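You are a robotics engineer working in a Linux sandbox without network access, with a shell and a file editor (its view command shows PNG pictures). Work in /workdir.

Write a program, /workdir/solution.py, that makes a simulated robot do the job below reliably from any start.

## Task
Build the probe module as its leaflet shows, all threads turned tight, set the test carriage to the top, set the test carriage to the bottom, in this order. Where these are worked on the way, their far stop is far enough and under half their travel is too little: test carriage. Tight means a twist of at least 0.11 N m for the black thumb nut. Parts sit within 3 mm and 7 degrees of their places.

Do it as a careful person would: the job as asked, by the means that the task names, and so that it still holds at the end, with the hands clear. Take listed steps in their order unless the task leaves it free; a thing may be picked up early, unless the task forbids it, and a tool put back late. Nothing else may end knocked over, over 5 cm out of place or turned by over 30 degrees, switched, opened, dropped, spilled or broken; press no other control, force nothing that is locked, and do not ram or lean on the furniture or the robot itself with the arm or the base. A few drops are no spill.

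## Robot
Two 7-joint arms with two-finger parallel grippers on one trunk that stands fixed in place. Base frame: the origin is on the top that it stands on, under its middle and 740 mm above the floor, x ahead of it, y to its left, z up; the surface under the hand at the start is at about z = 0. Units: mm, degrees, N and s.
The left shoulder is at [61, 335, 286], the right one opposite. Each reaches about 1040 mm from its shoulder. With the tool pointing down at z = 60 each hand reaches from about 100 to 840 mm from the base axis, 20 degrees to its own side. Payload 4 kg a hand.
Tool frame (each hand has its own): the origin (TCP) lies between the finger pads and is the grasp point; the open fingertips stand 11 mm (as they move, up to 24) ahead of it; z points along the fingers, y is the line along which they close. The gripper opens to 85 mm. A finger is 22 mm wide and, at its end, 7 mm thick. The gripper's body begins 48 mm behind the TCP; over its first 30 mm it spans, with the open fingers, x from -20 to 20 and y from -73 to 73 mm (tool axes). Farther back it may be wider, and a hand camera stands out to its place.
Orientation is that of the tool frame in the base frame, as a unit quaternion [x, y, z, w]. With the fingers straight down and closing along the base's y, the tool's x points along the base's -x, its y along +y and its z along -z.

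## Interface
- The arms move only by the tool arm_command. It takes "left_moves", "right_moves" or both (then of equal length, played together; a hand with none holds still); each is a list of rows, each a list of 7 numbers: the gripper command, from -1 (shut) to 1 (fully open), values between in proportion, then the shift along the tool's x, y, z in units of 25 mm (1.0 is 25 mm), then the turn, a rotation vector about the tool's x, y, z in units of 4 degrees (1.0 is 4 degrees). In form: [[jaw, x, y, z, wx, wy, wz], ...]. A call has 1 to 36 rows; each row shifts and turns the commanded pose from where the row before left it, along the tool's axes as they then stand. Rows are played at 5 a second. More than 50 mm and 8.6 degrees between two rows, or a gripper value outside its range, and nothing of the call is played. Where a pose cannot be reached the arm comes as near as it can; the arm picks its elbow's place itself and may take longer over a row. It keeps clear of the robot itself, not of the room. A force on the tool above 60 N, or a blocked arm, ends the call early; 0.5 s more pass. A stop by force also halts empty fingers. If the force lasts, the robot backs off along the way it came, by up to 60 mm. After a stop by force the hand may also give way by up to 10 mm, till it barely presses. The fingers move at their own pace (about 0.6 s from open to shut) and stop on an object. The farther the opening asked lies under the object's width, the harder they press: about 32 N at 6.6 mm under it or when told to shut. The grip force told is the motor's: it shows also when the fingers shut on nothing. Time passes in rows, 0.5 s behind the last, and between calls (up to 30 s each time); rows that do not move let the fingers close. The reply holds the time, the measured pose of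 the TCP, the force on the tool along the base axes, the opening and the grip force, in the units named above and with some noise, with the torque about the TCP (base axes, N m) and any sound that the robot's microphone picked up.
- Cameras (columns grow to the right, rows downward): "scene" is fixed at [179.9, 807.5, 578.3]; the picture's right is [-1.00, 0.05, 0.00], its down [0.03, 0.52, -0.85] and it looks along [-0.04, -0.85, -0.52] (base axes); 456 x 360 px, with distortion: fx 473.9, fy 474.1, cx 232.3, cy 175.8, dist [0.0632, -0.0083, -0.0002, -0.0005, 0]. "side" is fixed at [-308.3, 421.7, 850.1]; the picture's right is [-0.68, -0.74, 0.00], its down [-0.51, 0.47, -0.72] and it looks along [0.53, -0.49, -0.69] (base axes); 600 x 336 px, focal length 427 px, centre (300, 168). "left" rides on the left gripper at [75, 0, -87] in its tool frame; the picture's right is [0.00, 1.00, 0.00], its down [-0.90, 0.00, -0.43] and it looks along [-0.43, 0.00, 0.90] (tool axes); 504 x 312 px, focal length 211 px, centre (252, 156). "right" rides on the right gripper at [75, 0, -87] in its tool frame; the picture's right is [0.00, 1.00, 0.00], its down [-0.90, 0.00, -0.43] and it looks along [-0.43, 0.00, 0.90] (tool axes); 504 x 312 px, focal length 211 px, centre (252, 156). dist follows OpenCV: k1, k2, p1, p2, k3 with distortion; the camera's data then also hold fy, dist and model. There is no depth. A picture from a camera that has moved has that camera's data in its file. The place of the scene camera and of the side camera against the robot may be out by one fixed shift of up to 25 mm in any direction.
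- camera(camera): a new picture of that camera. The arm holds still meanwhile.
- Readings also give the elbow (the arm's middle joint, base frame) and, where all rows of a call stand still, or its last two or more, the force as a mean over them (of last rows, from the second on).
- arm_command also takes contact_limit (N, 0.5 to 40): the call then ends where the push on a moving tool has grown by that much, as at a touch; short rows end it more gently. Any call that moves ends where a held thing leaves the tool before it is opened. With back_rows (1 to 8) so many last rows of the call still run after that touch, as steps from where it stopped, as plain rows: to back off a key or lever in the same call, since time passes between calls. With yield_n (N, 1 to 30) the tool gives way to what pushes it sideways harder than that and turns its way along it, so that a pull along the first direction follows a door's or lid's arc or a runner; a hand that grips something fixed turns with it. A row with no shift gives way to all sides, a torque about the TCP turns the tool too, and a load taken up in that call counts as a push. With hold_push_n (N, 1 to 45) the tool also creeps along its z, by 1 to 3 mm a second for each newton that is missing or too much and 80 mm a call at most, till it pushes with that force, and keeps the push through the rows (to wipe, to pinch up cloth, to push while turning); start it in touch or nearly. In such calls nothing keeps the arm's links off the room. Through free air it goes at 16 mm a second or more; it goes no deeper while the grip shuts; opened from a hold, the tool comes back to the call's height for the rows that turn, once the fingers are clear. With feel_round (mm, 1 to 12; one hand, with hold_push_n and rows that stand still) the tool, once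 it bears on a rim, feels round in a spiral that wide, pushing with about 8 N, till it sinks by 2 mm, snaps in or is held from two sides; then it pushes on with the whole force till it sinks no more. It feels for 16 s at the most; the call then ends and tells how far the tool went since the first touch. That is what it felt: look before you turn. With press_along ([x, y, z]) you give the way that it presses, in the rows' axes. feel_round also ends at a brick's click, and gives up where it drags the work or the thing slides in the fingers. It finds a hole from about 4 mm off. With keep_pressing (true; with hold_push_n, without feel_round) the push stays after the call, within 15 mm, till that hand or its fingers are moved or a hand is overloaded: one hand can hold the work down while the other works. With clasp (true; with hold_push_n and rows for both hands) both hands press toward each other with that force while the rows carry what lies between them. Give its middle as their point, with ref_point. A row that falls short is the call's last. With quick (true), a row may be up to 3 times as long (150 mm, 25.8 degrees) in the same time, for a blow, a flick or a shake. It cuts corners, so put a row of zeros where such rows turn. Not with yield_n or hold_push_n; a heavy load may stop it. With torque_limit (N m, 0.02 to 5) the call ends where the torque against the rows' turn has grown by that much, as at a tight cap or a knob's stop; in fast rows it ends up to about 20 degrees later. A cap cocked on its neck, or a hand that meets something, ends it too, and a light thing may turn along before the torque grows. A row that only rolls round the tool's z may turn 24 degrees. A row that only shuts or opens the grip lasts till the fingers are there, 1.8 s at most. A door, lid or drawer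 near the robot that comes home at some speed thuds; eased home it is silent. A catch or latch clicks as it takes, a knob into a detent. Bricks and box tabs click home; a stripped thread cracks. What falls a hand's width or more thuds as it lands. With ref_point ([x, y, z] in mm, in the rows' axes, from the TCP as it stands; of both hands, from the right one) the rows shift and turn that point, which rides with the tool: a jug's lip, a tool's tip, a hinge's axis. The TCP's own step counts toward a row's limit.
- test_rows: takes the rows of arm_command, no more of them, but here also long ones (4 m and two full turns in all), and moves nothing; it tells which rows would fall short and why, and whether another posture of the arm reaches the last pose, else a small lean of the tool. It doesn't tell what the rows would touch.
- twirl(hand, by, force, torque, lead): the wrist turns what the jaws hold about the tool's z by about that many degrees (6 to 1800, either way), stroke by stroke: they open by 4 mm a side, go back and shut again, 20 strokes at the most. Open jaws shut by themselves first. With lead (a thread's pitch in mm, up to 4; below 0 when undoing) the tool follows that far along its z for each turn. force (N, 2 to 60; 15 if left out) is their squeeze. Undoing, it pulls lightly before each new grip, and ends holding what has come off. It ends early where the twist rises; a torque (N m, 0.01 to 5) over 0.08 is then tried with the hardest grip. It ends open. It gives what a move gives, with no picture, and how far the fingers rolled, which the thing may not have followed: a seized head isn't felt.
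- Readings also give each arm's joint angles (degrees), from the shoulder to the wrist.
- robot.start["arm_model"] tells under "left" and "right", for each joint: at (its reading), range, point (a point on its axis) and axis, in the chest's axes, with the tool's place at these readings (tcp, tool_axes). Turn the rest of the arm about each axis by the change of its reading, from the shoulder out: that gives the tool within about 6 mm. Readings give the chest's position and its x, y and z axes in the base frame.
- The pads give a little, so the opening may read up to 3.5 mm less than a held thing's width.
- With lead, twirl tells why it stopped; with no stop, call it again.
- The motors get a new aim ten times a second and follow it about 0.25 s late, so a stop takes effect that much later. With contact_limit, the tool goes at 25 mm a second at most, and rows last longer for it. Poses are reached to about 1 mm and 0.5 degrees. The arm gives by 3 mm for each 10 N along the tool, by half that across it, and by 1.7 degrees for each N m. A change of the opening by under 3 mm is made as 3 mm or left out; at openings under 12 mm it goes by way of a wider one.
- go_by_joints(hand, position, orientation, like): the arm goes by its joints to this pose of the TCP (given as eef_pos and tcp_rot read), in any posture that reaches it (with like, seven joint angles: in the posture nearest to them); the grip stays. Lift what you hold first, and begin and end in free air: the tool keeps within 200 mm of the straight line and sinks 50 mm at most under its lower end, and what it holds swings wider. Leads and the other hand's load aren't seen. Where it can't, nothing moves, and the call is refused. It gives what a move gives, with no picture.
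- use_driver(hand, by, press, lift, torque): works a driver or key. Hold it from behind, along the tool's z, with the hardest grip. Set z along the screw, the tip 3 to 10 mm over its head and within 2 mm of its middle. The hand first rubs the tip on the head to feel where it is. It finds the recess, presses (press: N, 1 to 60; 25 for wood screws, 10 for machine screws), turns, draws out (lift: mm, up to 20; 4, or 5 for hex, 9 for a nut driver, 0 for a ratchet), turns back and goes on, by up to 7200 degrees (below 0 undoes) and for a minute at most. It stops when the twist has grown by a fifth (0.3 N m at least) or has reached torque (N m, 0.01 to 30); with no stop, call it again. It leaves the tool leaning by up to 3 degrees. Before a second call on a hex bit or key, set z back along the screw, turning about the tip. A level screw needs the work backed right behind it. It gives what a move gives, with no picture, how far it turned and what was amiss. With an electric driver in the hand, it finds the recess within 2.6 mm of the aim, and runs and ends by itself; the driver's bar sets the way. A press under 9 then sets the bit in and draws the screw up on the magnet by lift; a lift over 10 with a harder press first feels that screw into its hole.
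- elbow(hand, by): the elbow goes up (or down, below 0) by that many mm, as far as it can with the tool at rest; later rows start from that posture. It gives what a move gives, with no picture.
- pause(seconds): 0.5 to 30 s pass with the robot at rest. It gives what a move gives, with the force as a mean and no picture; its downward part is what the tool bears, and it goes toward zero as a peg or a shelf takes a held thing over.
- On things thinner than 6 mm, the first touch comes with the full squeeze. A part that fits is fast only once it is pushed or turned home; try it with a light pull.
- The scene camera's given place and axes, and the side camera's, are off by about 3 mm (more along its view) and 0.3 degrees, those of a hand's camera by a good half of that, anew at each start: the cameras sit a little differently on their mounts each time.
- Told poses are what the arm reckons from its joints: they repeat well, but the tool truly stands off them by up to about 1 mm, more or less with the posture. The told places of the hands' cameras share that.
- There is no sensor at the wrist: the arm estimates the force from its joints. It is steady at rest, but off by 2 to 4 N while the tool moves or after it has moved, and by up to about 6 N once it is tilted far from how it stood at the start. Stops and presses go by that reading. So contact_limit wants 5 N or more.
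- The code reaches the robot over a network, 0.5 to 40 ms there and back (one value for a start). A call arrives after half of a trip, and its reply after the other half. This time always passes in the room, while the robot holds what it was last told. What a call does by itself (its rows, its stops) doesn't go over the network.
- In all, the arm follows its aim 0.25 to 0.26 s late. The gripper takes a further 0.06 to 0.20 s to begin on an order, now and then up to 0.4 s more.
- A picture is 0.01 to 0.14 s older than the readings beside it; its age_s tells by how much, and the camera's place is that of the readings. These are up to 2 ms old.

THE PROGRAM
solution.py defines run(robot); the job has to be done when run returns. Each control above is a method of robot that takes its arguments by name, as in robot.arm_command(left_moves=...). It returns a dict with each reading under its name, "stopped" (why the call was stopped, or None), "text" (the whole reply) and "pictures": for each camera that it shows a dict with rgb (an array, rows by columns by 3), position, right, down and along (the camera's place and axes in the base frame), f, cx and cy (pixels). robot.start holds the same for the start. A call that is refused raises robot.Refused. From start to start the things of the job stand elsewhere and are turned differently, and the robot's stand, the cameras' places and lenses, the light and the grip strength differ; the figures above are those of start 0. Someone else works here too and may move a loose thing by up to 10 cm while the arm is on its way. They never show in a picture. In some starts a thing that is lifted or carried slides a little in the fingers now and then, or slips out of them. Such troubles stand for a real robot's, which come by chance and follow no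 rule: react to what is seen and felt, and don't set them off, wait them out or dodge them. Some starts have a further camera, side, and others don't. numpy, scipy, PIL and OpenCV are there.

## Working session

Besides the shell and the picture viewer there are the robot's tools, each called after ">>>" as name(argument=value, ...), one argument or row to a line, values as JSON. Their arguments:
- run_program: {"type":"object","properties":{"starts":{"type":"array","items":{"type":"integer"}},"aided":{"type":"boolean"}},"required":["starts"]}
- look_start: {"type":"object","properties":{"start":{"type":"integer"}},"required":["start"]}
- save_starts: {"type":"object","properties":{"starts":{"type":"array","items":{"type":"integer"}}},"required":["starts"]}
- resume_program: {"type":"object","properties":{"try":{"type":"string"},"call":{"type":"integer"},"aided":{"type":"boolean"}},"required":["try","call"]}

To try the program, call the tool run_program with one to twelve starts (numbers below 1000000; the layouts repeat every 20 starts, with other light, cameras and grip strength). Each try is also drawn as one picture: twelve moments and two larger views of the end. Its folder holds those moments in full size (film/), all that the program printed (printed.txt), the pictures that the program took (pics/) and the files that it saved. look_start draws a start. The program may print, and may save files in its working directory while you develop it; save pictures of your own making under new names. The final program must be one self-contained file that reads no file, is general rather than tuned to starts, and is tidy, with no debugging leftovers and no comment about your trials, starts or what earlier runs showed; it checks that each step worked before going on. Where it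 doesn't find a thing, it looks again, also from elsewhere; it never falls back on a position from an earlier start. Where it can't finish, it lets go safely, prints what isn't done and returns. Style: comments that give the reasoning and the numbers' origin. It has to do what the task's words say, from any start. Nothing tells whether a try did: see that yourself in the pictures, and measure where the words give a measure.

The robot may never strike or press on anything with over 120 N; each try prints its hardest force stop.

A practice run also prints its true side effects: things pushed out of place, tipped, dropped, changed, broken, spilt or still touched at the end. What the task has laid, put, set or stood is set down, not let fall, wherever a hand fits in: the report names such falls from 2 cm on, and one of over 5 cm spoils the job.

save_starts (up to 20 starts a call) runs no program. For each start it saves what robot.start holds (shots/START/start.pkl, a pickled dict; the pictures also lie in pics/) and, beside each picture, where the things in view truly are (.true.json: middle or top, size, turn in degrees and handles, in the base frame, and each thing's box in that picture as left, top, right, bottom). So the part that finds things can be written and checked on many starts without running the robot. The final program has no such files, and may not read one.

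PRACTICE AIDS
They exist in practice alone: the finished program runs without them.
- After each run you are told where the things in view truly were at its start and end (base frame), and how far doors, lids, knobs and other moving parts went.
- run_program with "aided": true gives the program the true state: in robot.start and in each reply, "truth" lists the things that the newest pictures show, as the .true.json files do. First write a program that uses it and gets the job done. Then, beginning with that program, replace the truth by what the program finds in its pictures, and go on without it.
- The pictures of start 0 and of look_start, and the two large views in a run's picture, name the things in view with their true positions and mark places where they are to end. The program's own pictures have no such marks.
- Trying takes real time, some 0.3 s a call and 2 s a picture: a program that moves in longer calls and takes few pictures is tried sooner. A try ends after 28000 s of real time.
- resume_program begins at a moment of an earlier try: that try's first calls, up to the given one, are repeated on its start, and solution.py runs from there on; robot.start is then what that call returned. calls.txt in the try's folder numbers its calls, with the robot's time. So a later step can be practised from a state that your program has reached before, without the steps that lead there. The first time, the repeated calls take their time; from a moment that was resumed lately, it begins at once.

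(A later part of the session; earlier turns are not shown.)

View /workdir/tmp/a.png

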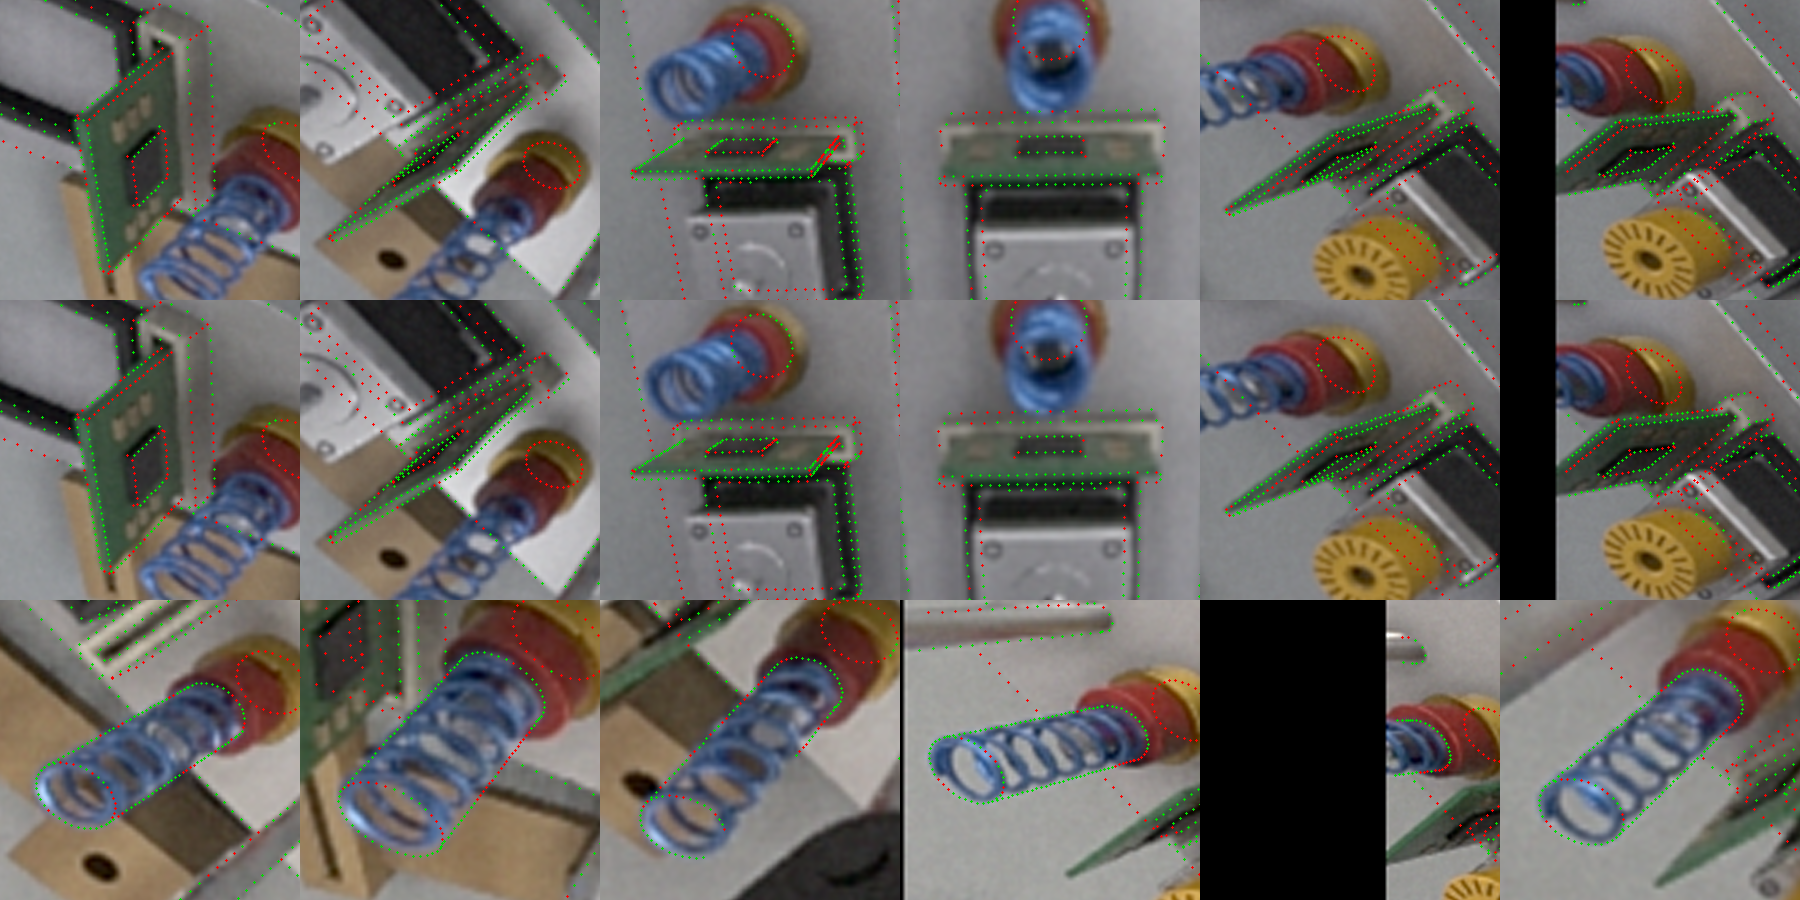

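View /workdir/tmp/cs_057_start101.png

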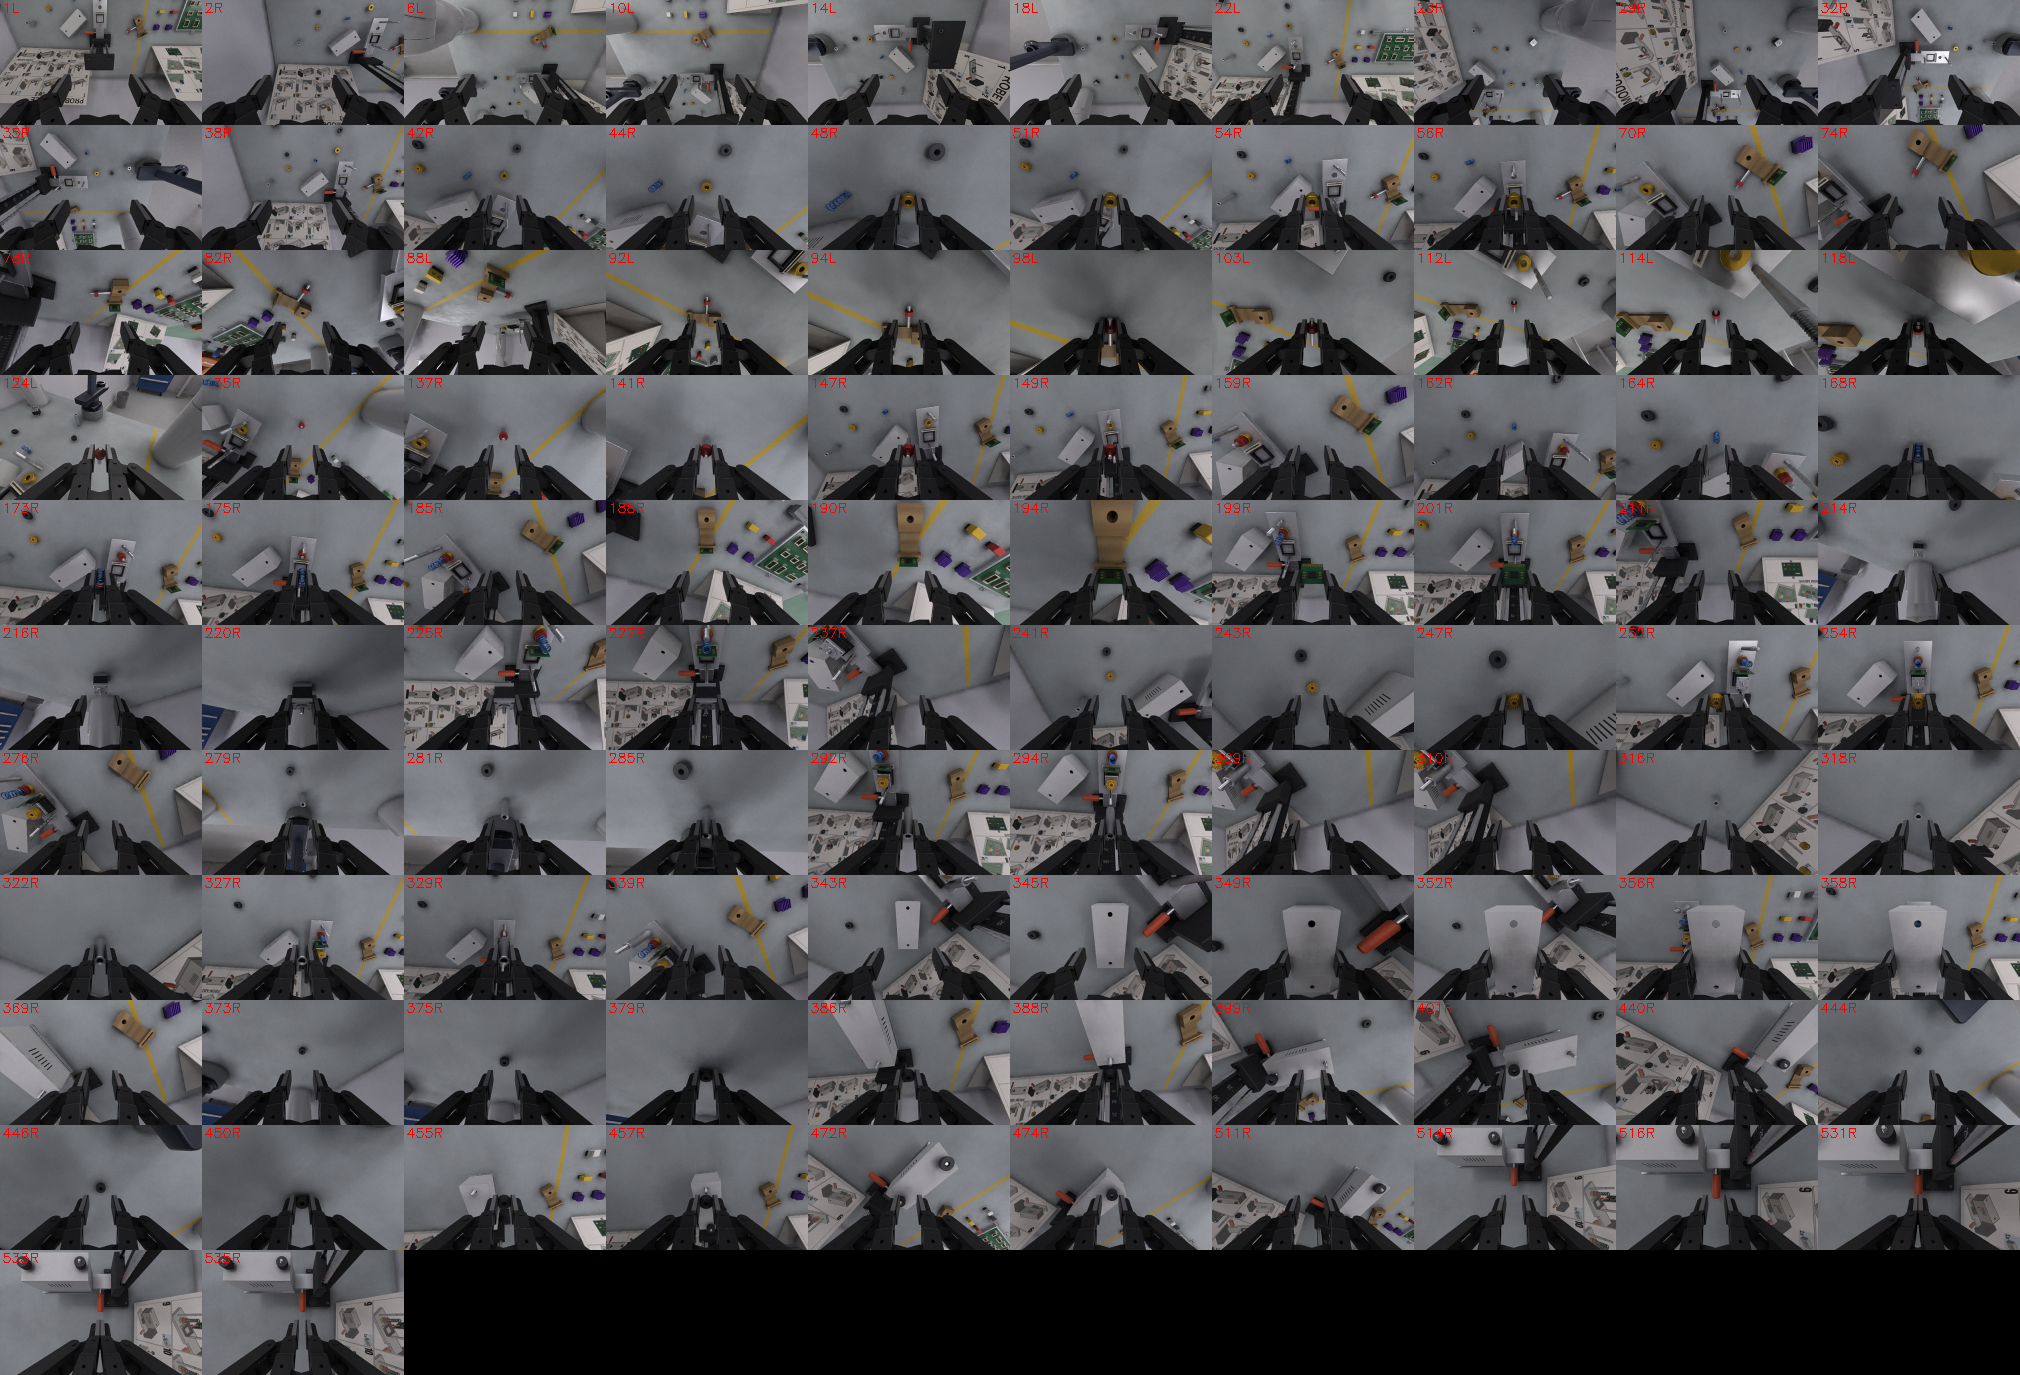

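View /workdir/tmp/cs_058_start103.png

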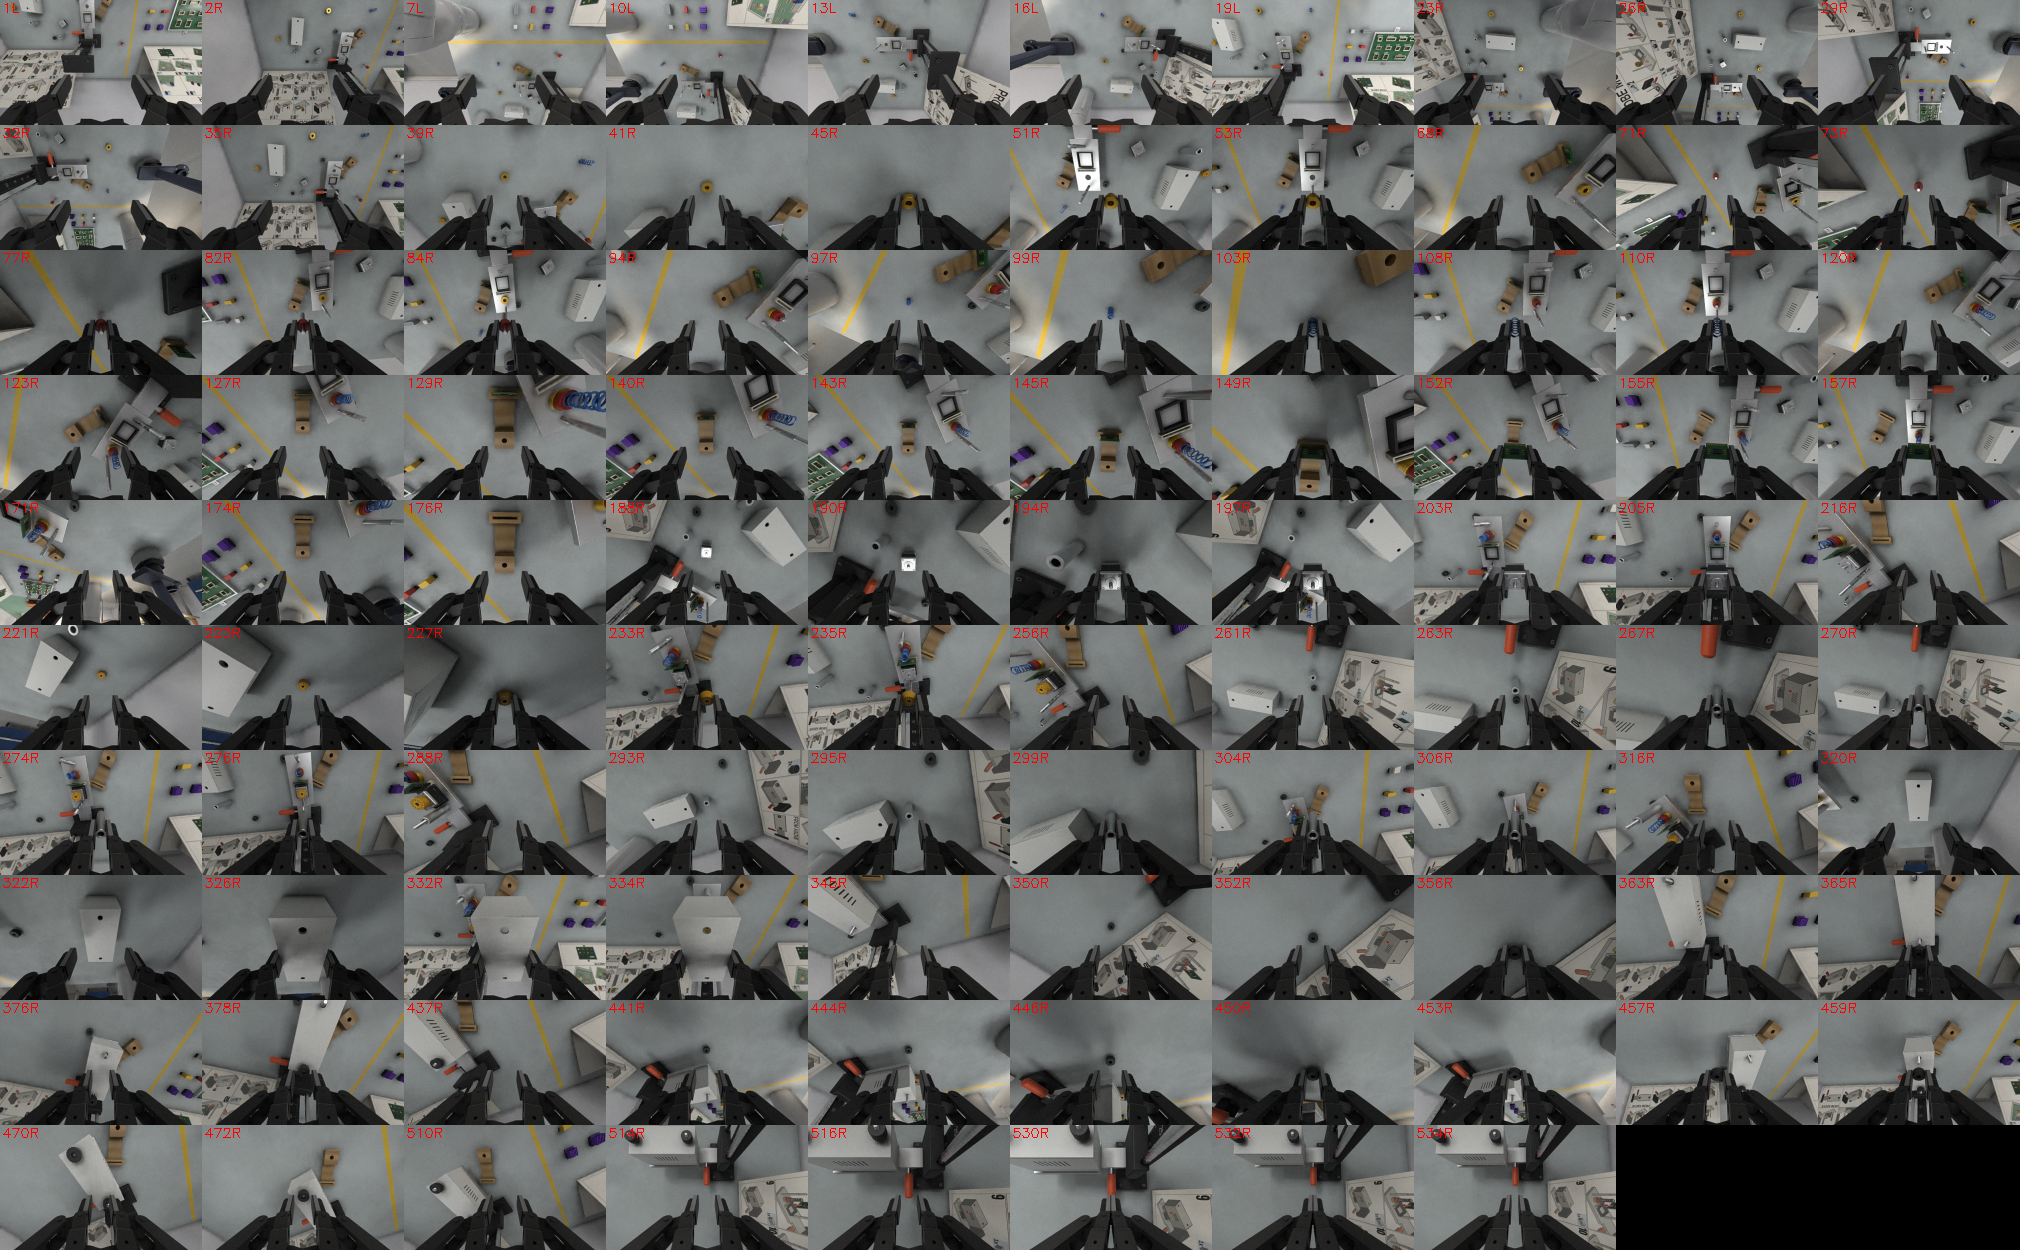

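View /workdir/tmp/cs_059_start104.png

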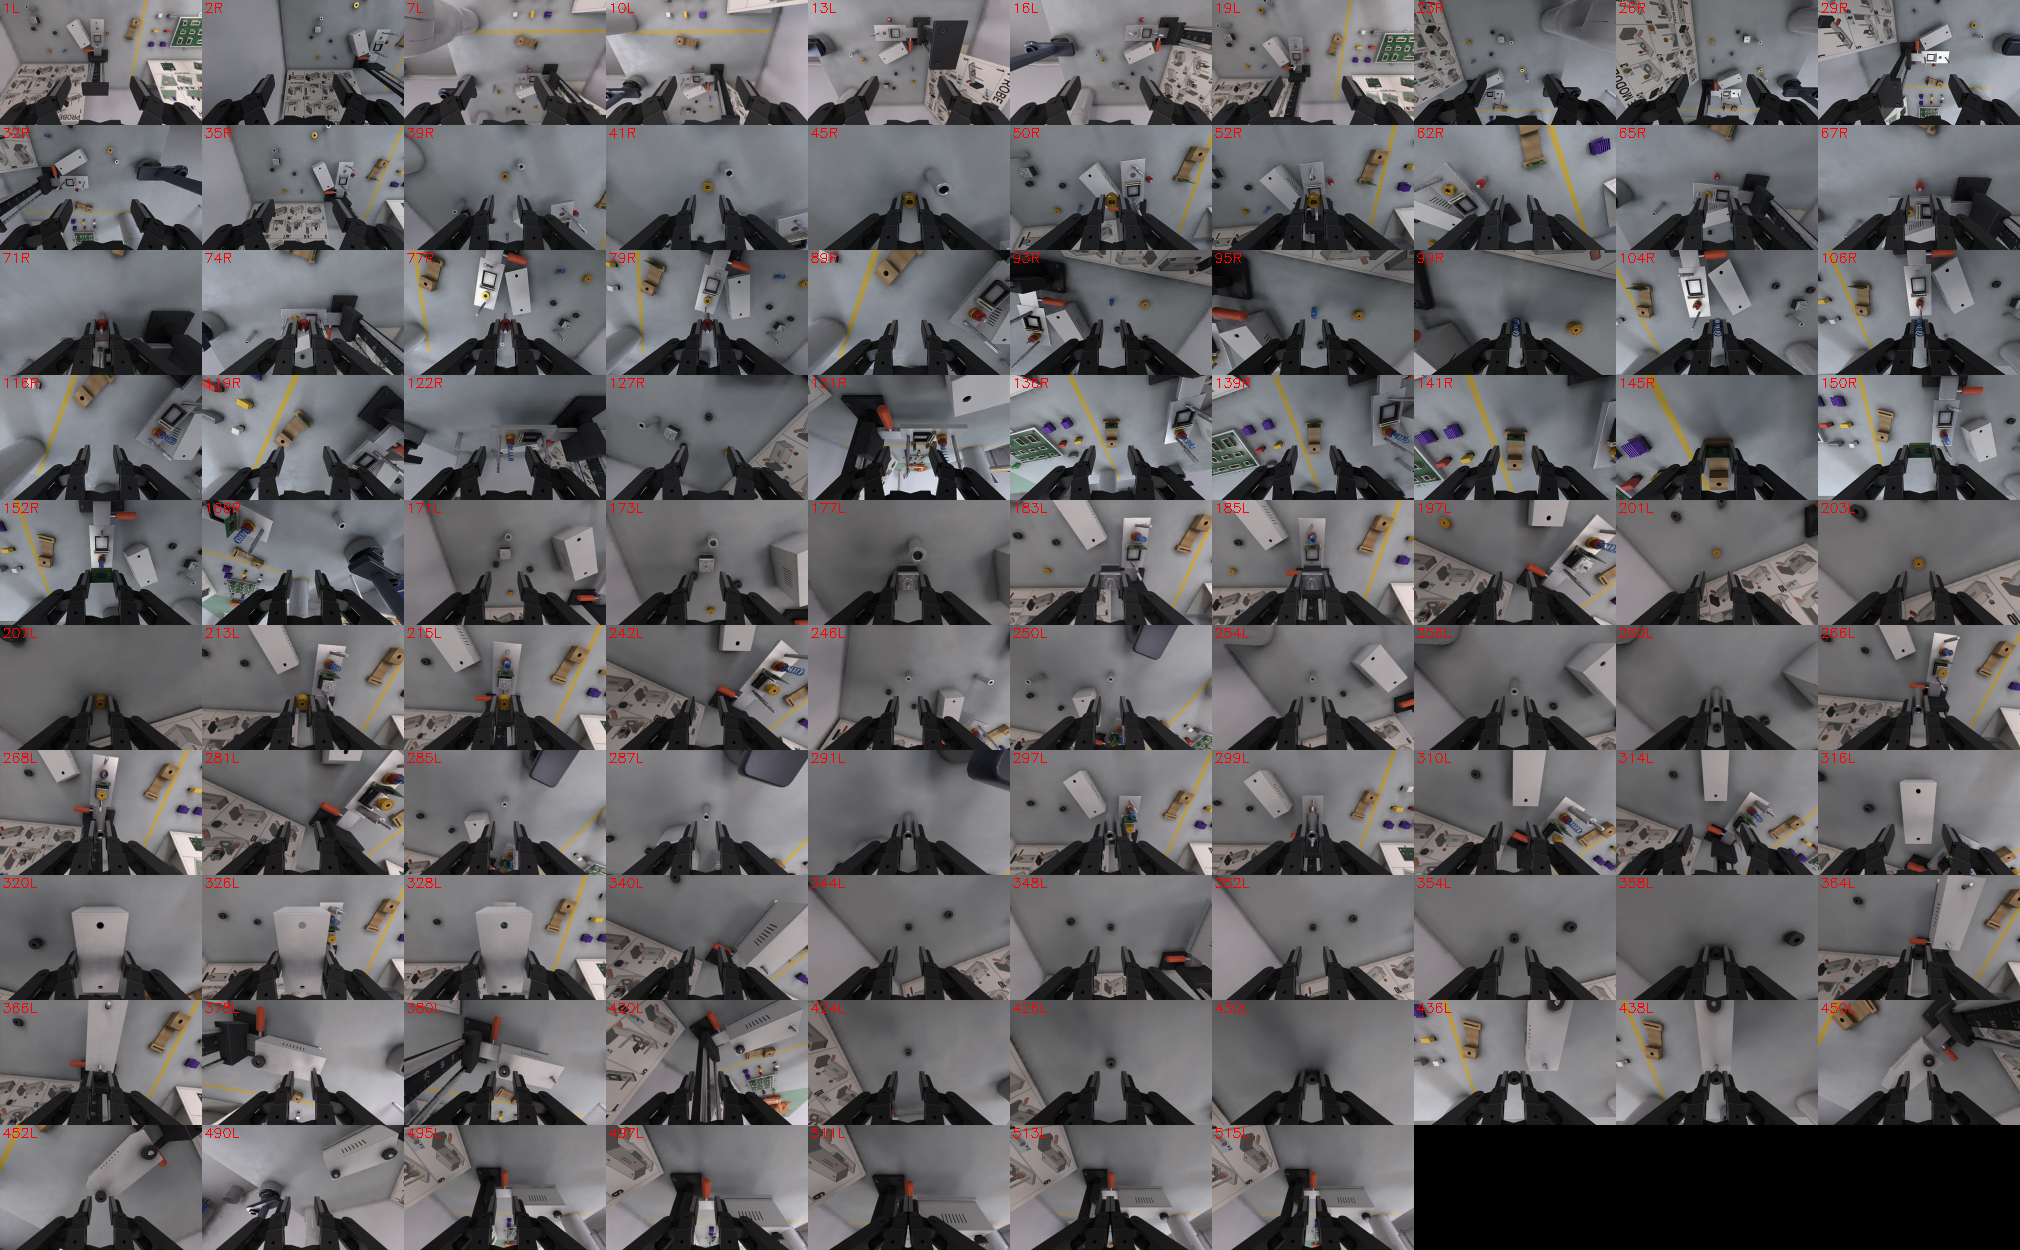

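View /workdir/tmp/cs_057_start100.png

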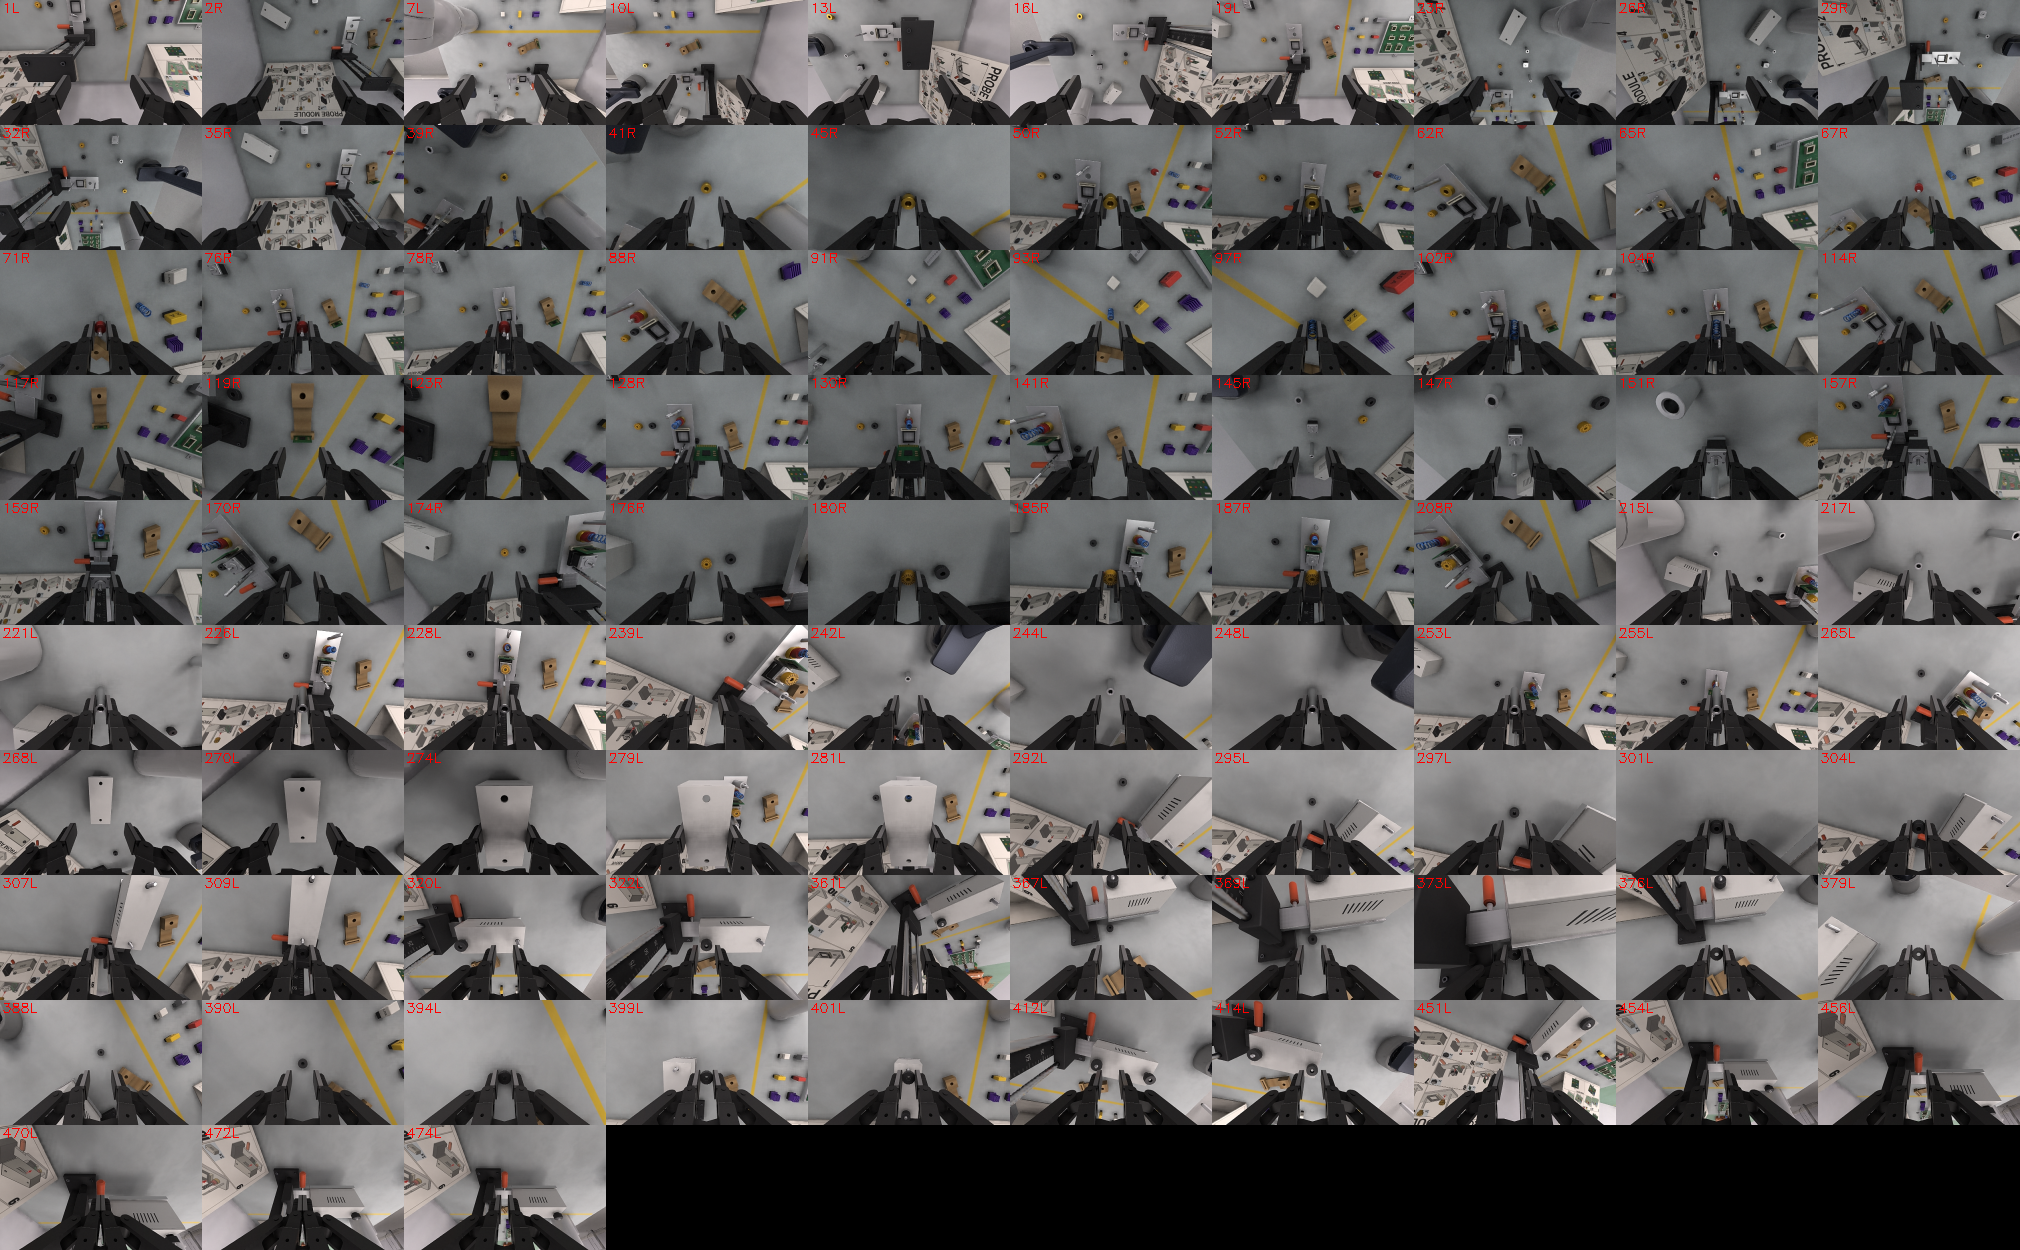

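View /workdir/tmp/cs_060_start106.png

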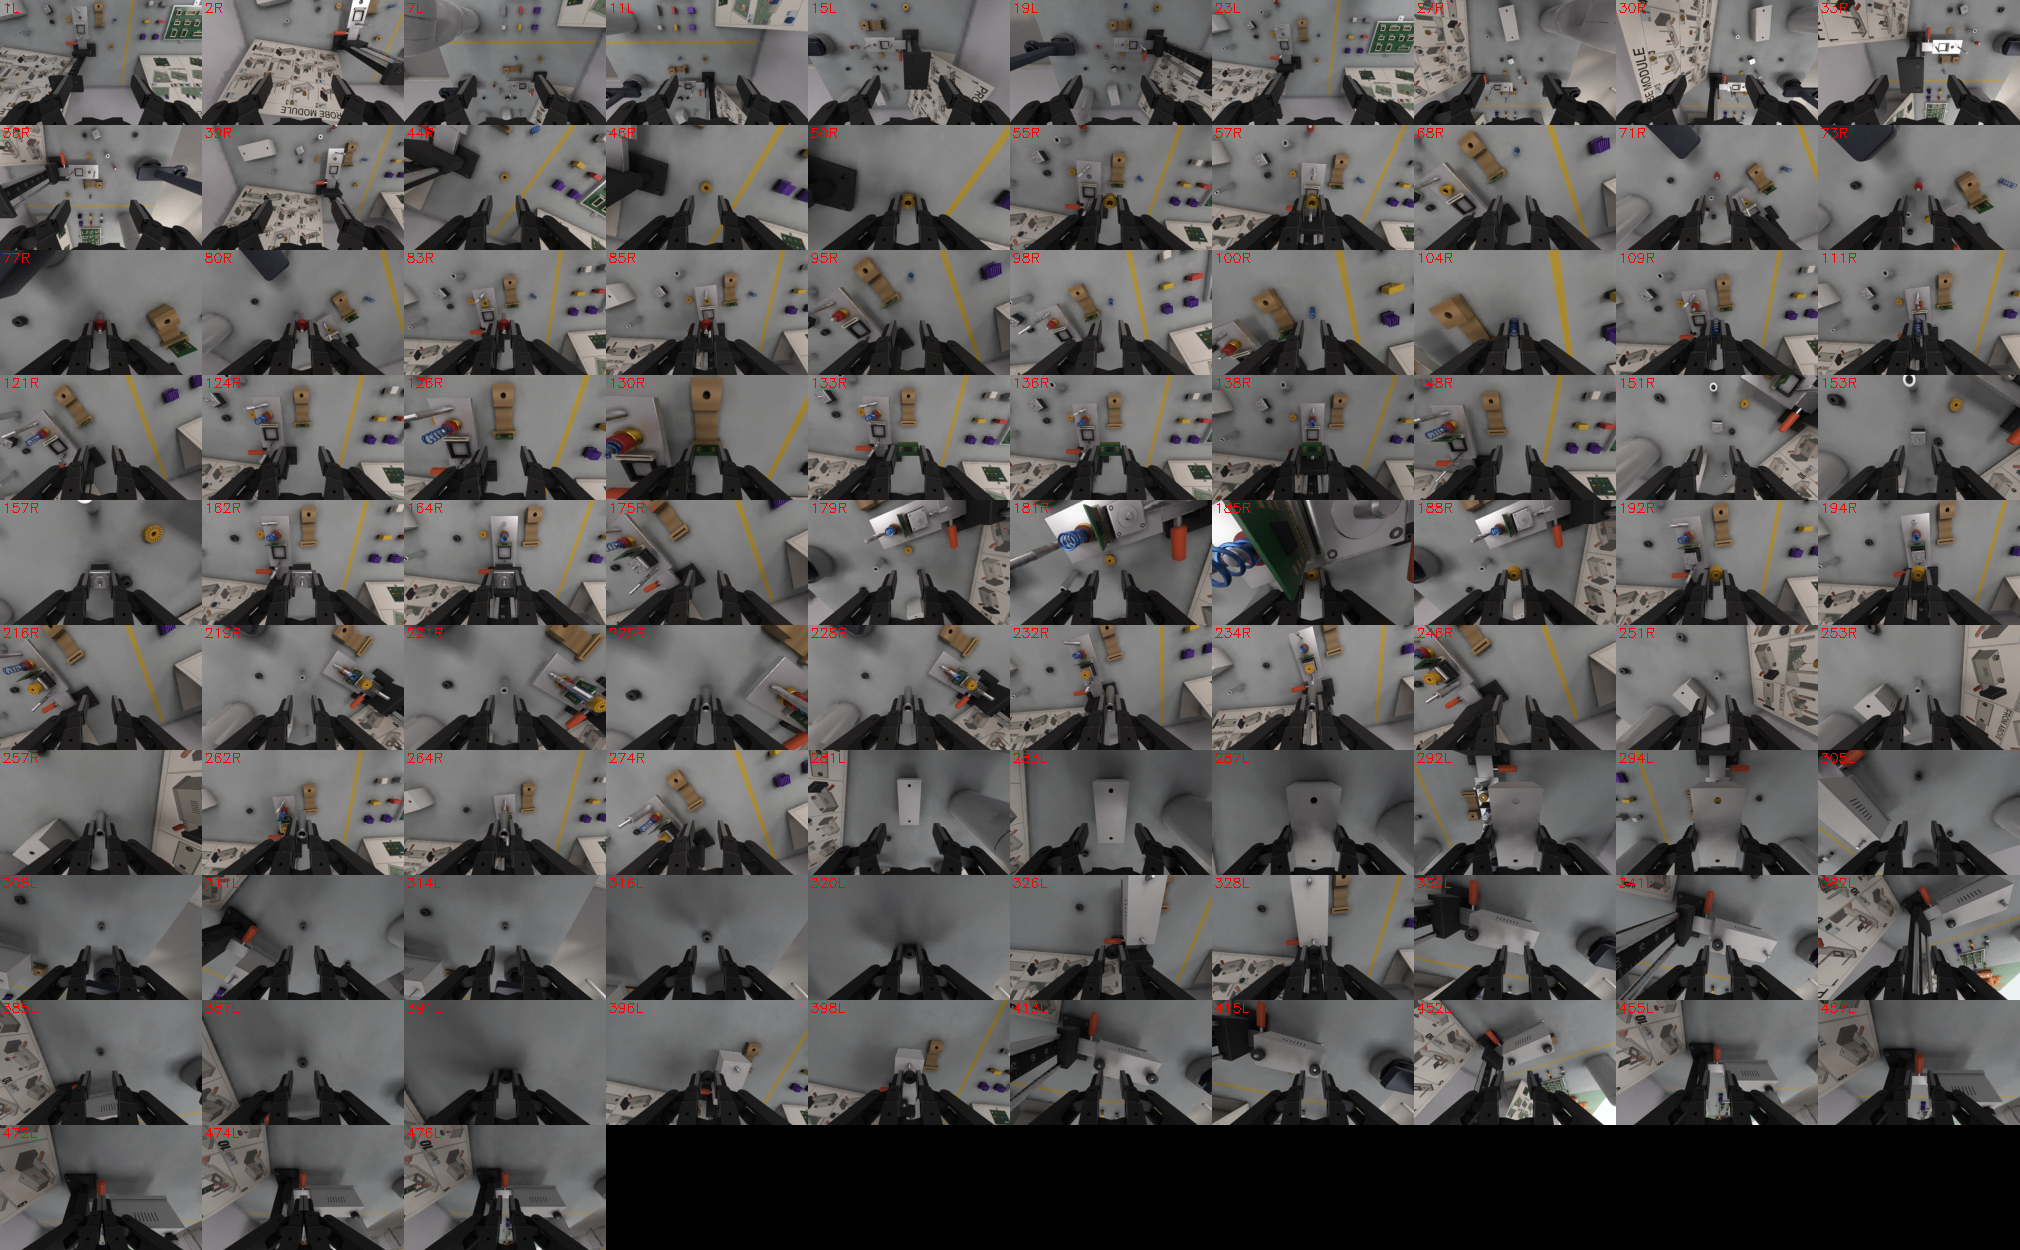

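View /workdir/tmp/cs_061_start109.png

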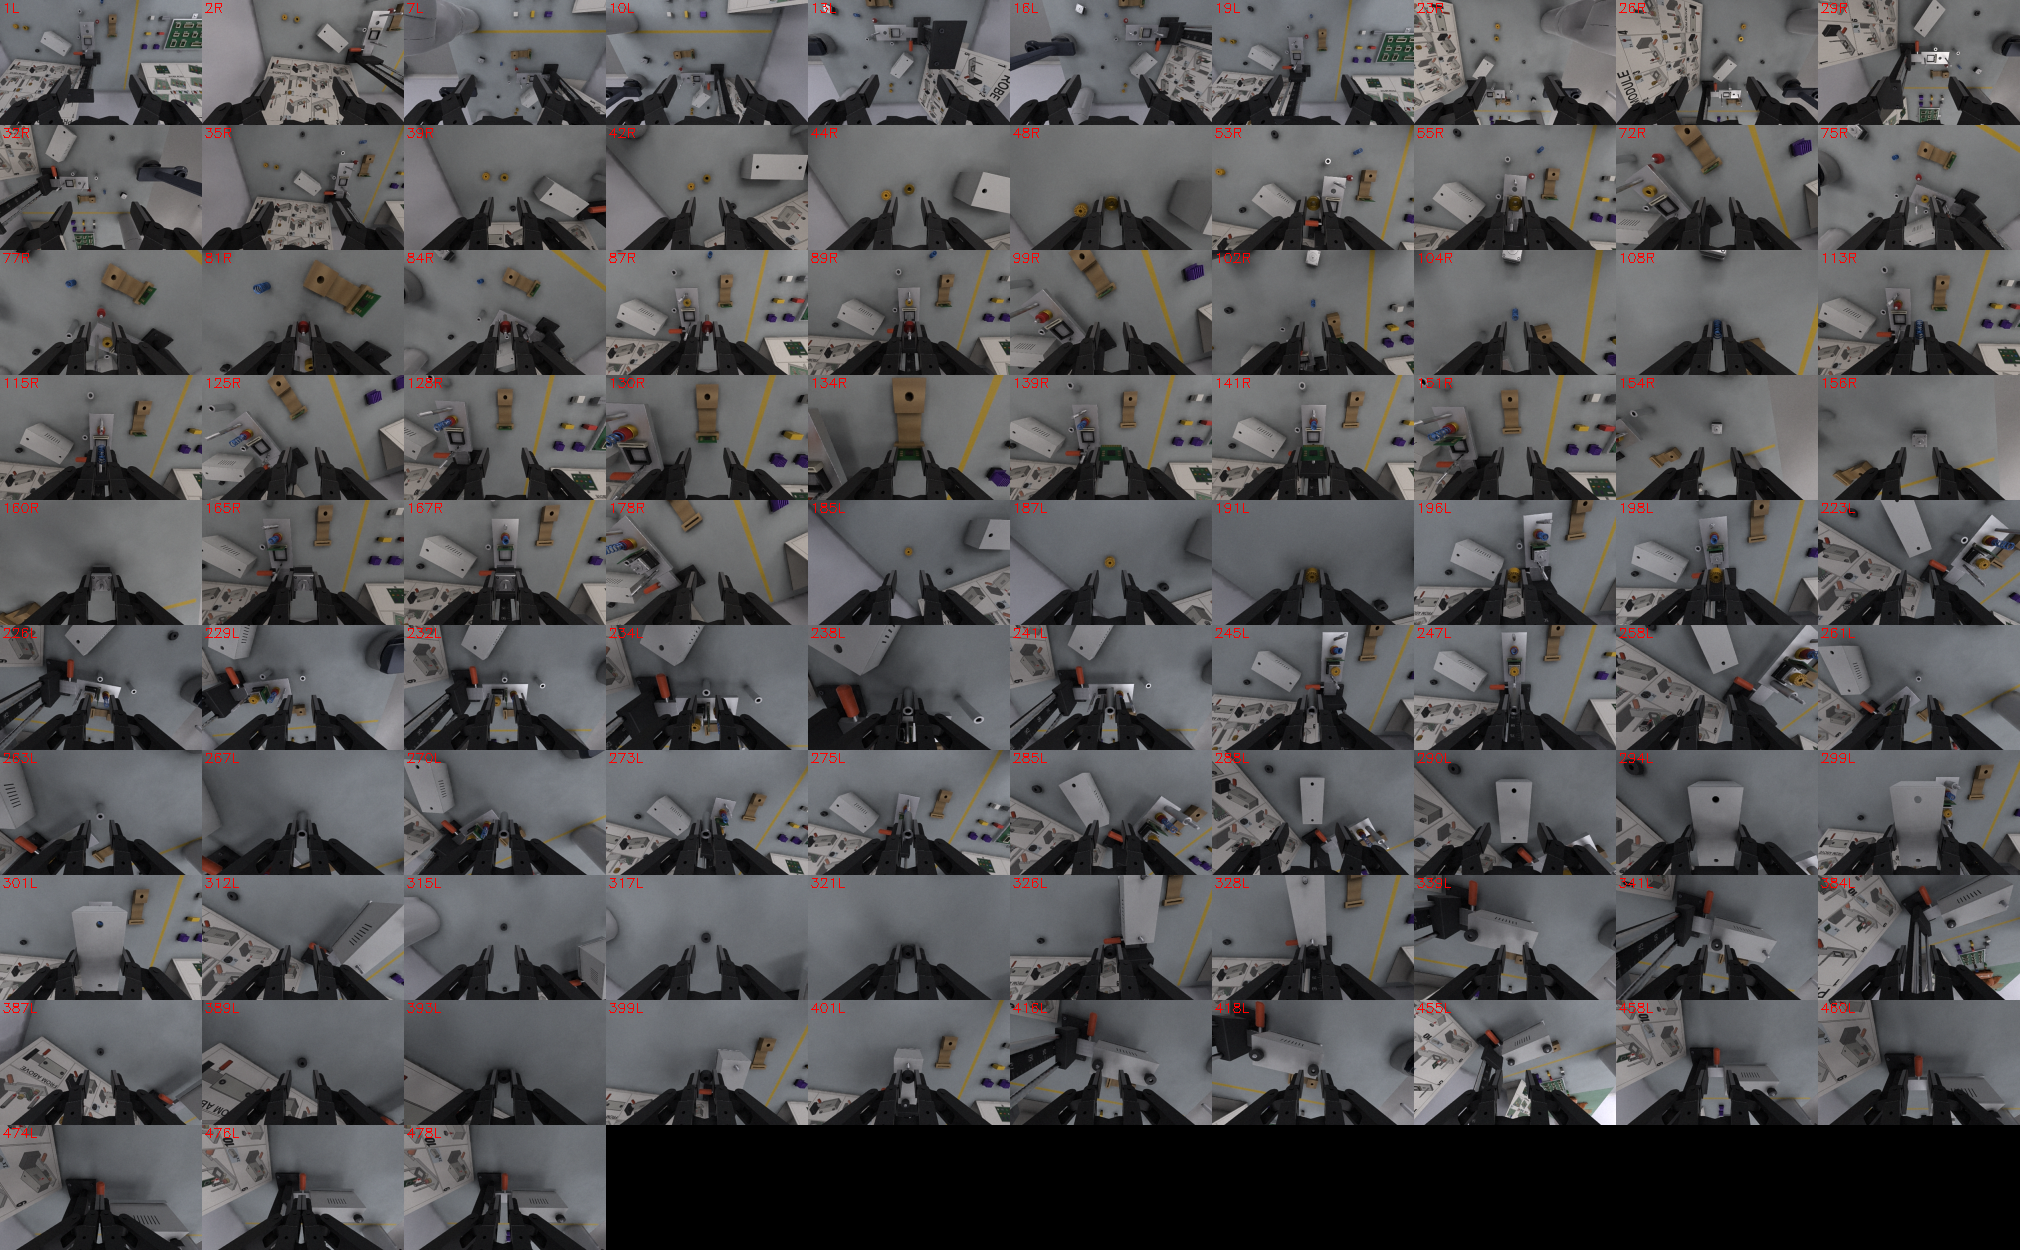

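```bash
cd /workdir; for d in runs/05[789]_start10* runs/06[01]_start10*; do cmp -s $d/solution.py solution.py && echo "$d same program, printed: $(wc -c < $d/printed.txt) bytes"; done; grep -n "open(\|pickle\|truth\|imwrite\|json" solution.py | head; grep -n -i "def raise\|def lift\|def set_carriage\|def drive\|travel" solution.py | sed -n 1,30p
```

```text
runs/057_start100 same program, printed: 0 bytes
runs/057_start101 same program, printed: 0 bytes
runs/058_start102 same program, printed: 0 bytes
runs/058_start103 same program, printed: 0 bytes
runs/059_start104 same program, printed: 0 bytes
runs/059_start105 same program, printed: 0 bytes
runs/060_start106 same program, printed: 0 bytes
runs/060_start107 same program, printed: 0 bytes
runs/061_start108 same program, printed: 0 bytes
runs/061_start109 same program, printed: 0 bytes
357:TRAVEL = 150.0
1065:    def raised(self):
1089:        heights = np.arange(4, TRAVEL, 10) if held < 0.4 else ()
1549:def travel(arm, goal, things):
1718:RAISED = 65.0    # the carriage is lifted by this much to get at what lies under it: less than half its travel
1750:    def travel(self, arm, posture, things):
1756:            travel(arm, posture, things)
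1760:                travel(arm, np.array(goal), things)
1764:            self.travel(arm, PARKED, things)
1775:        self.travel(arm, plan.posture, things)
2497:                goal, beyond = Pose([*tool.p[:2], below + height], tool.R), {0: -UP, TRAVEL: UP}.get(height, 0 * UP)
2502:                rise = np.clip(arm.pose.p[2] - below, 0, TRAVEL) - bench.raised
2505:                if free and height == TRAVEL:
2580:        job.persist(lambda: job.move_carriage(TRAVEL, 0))
```

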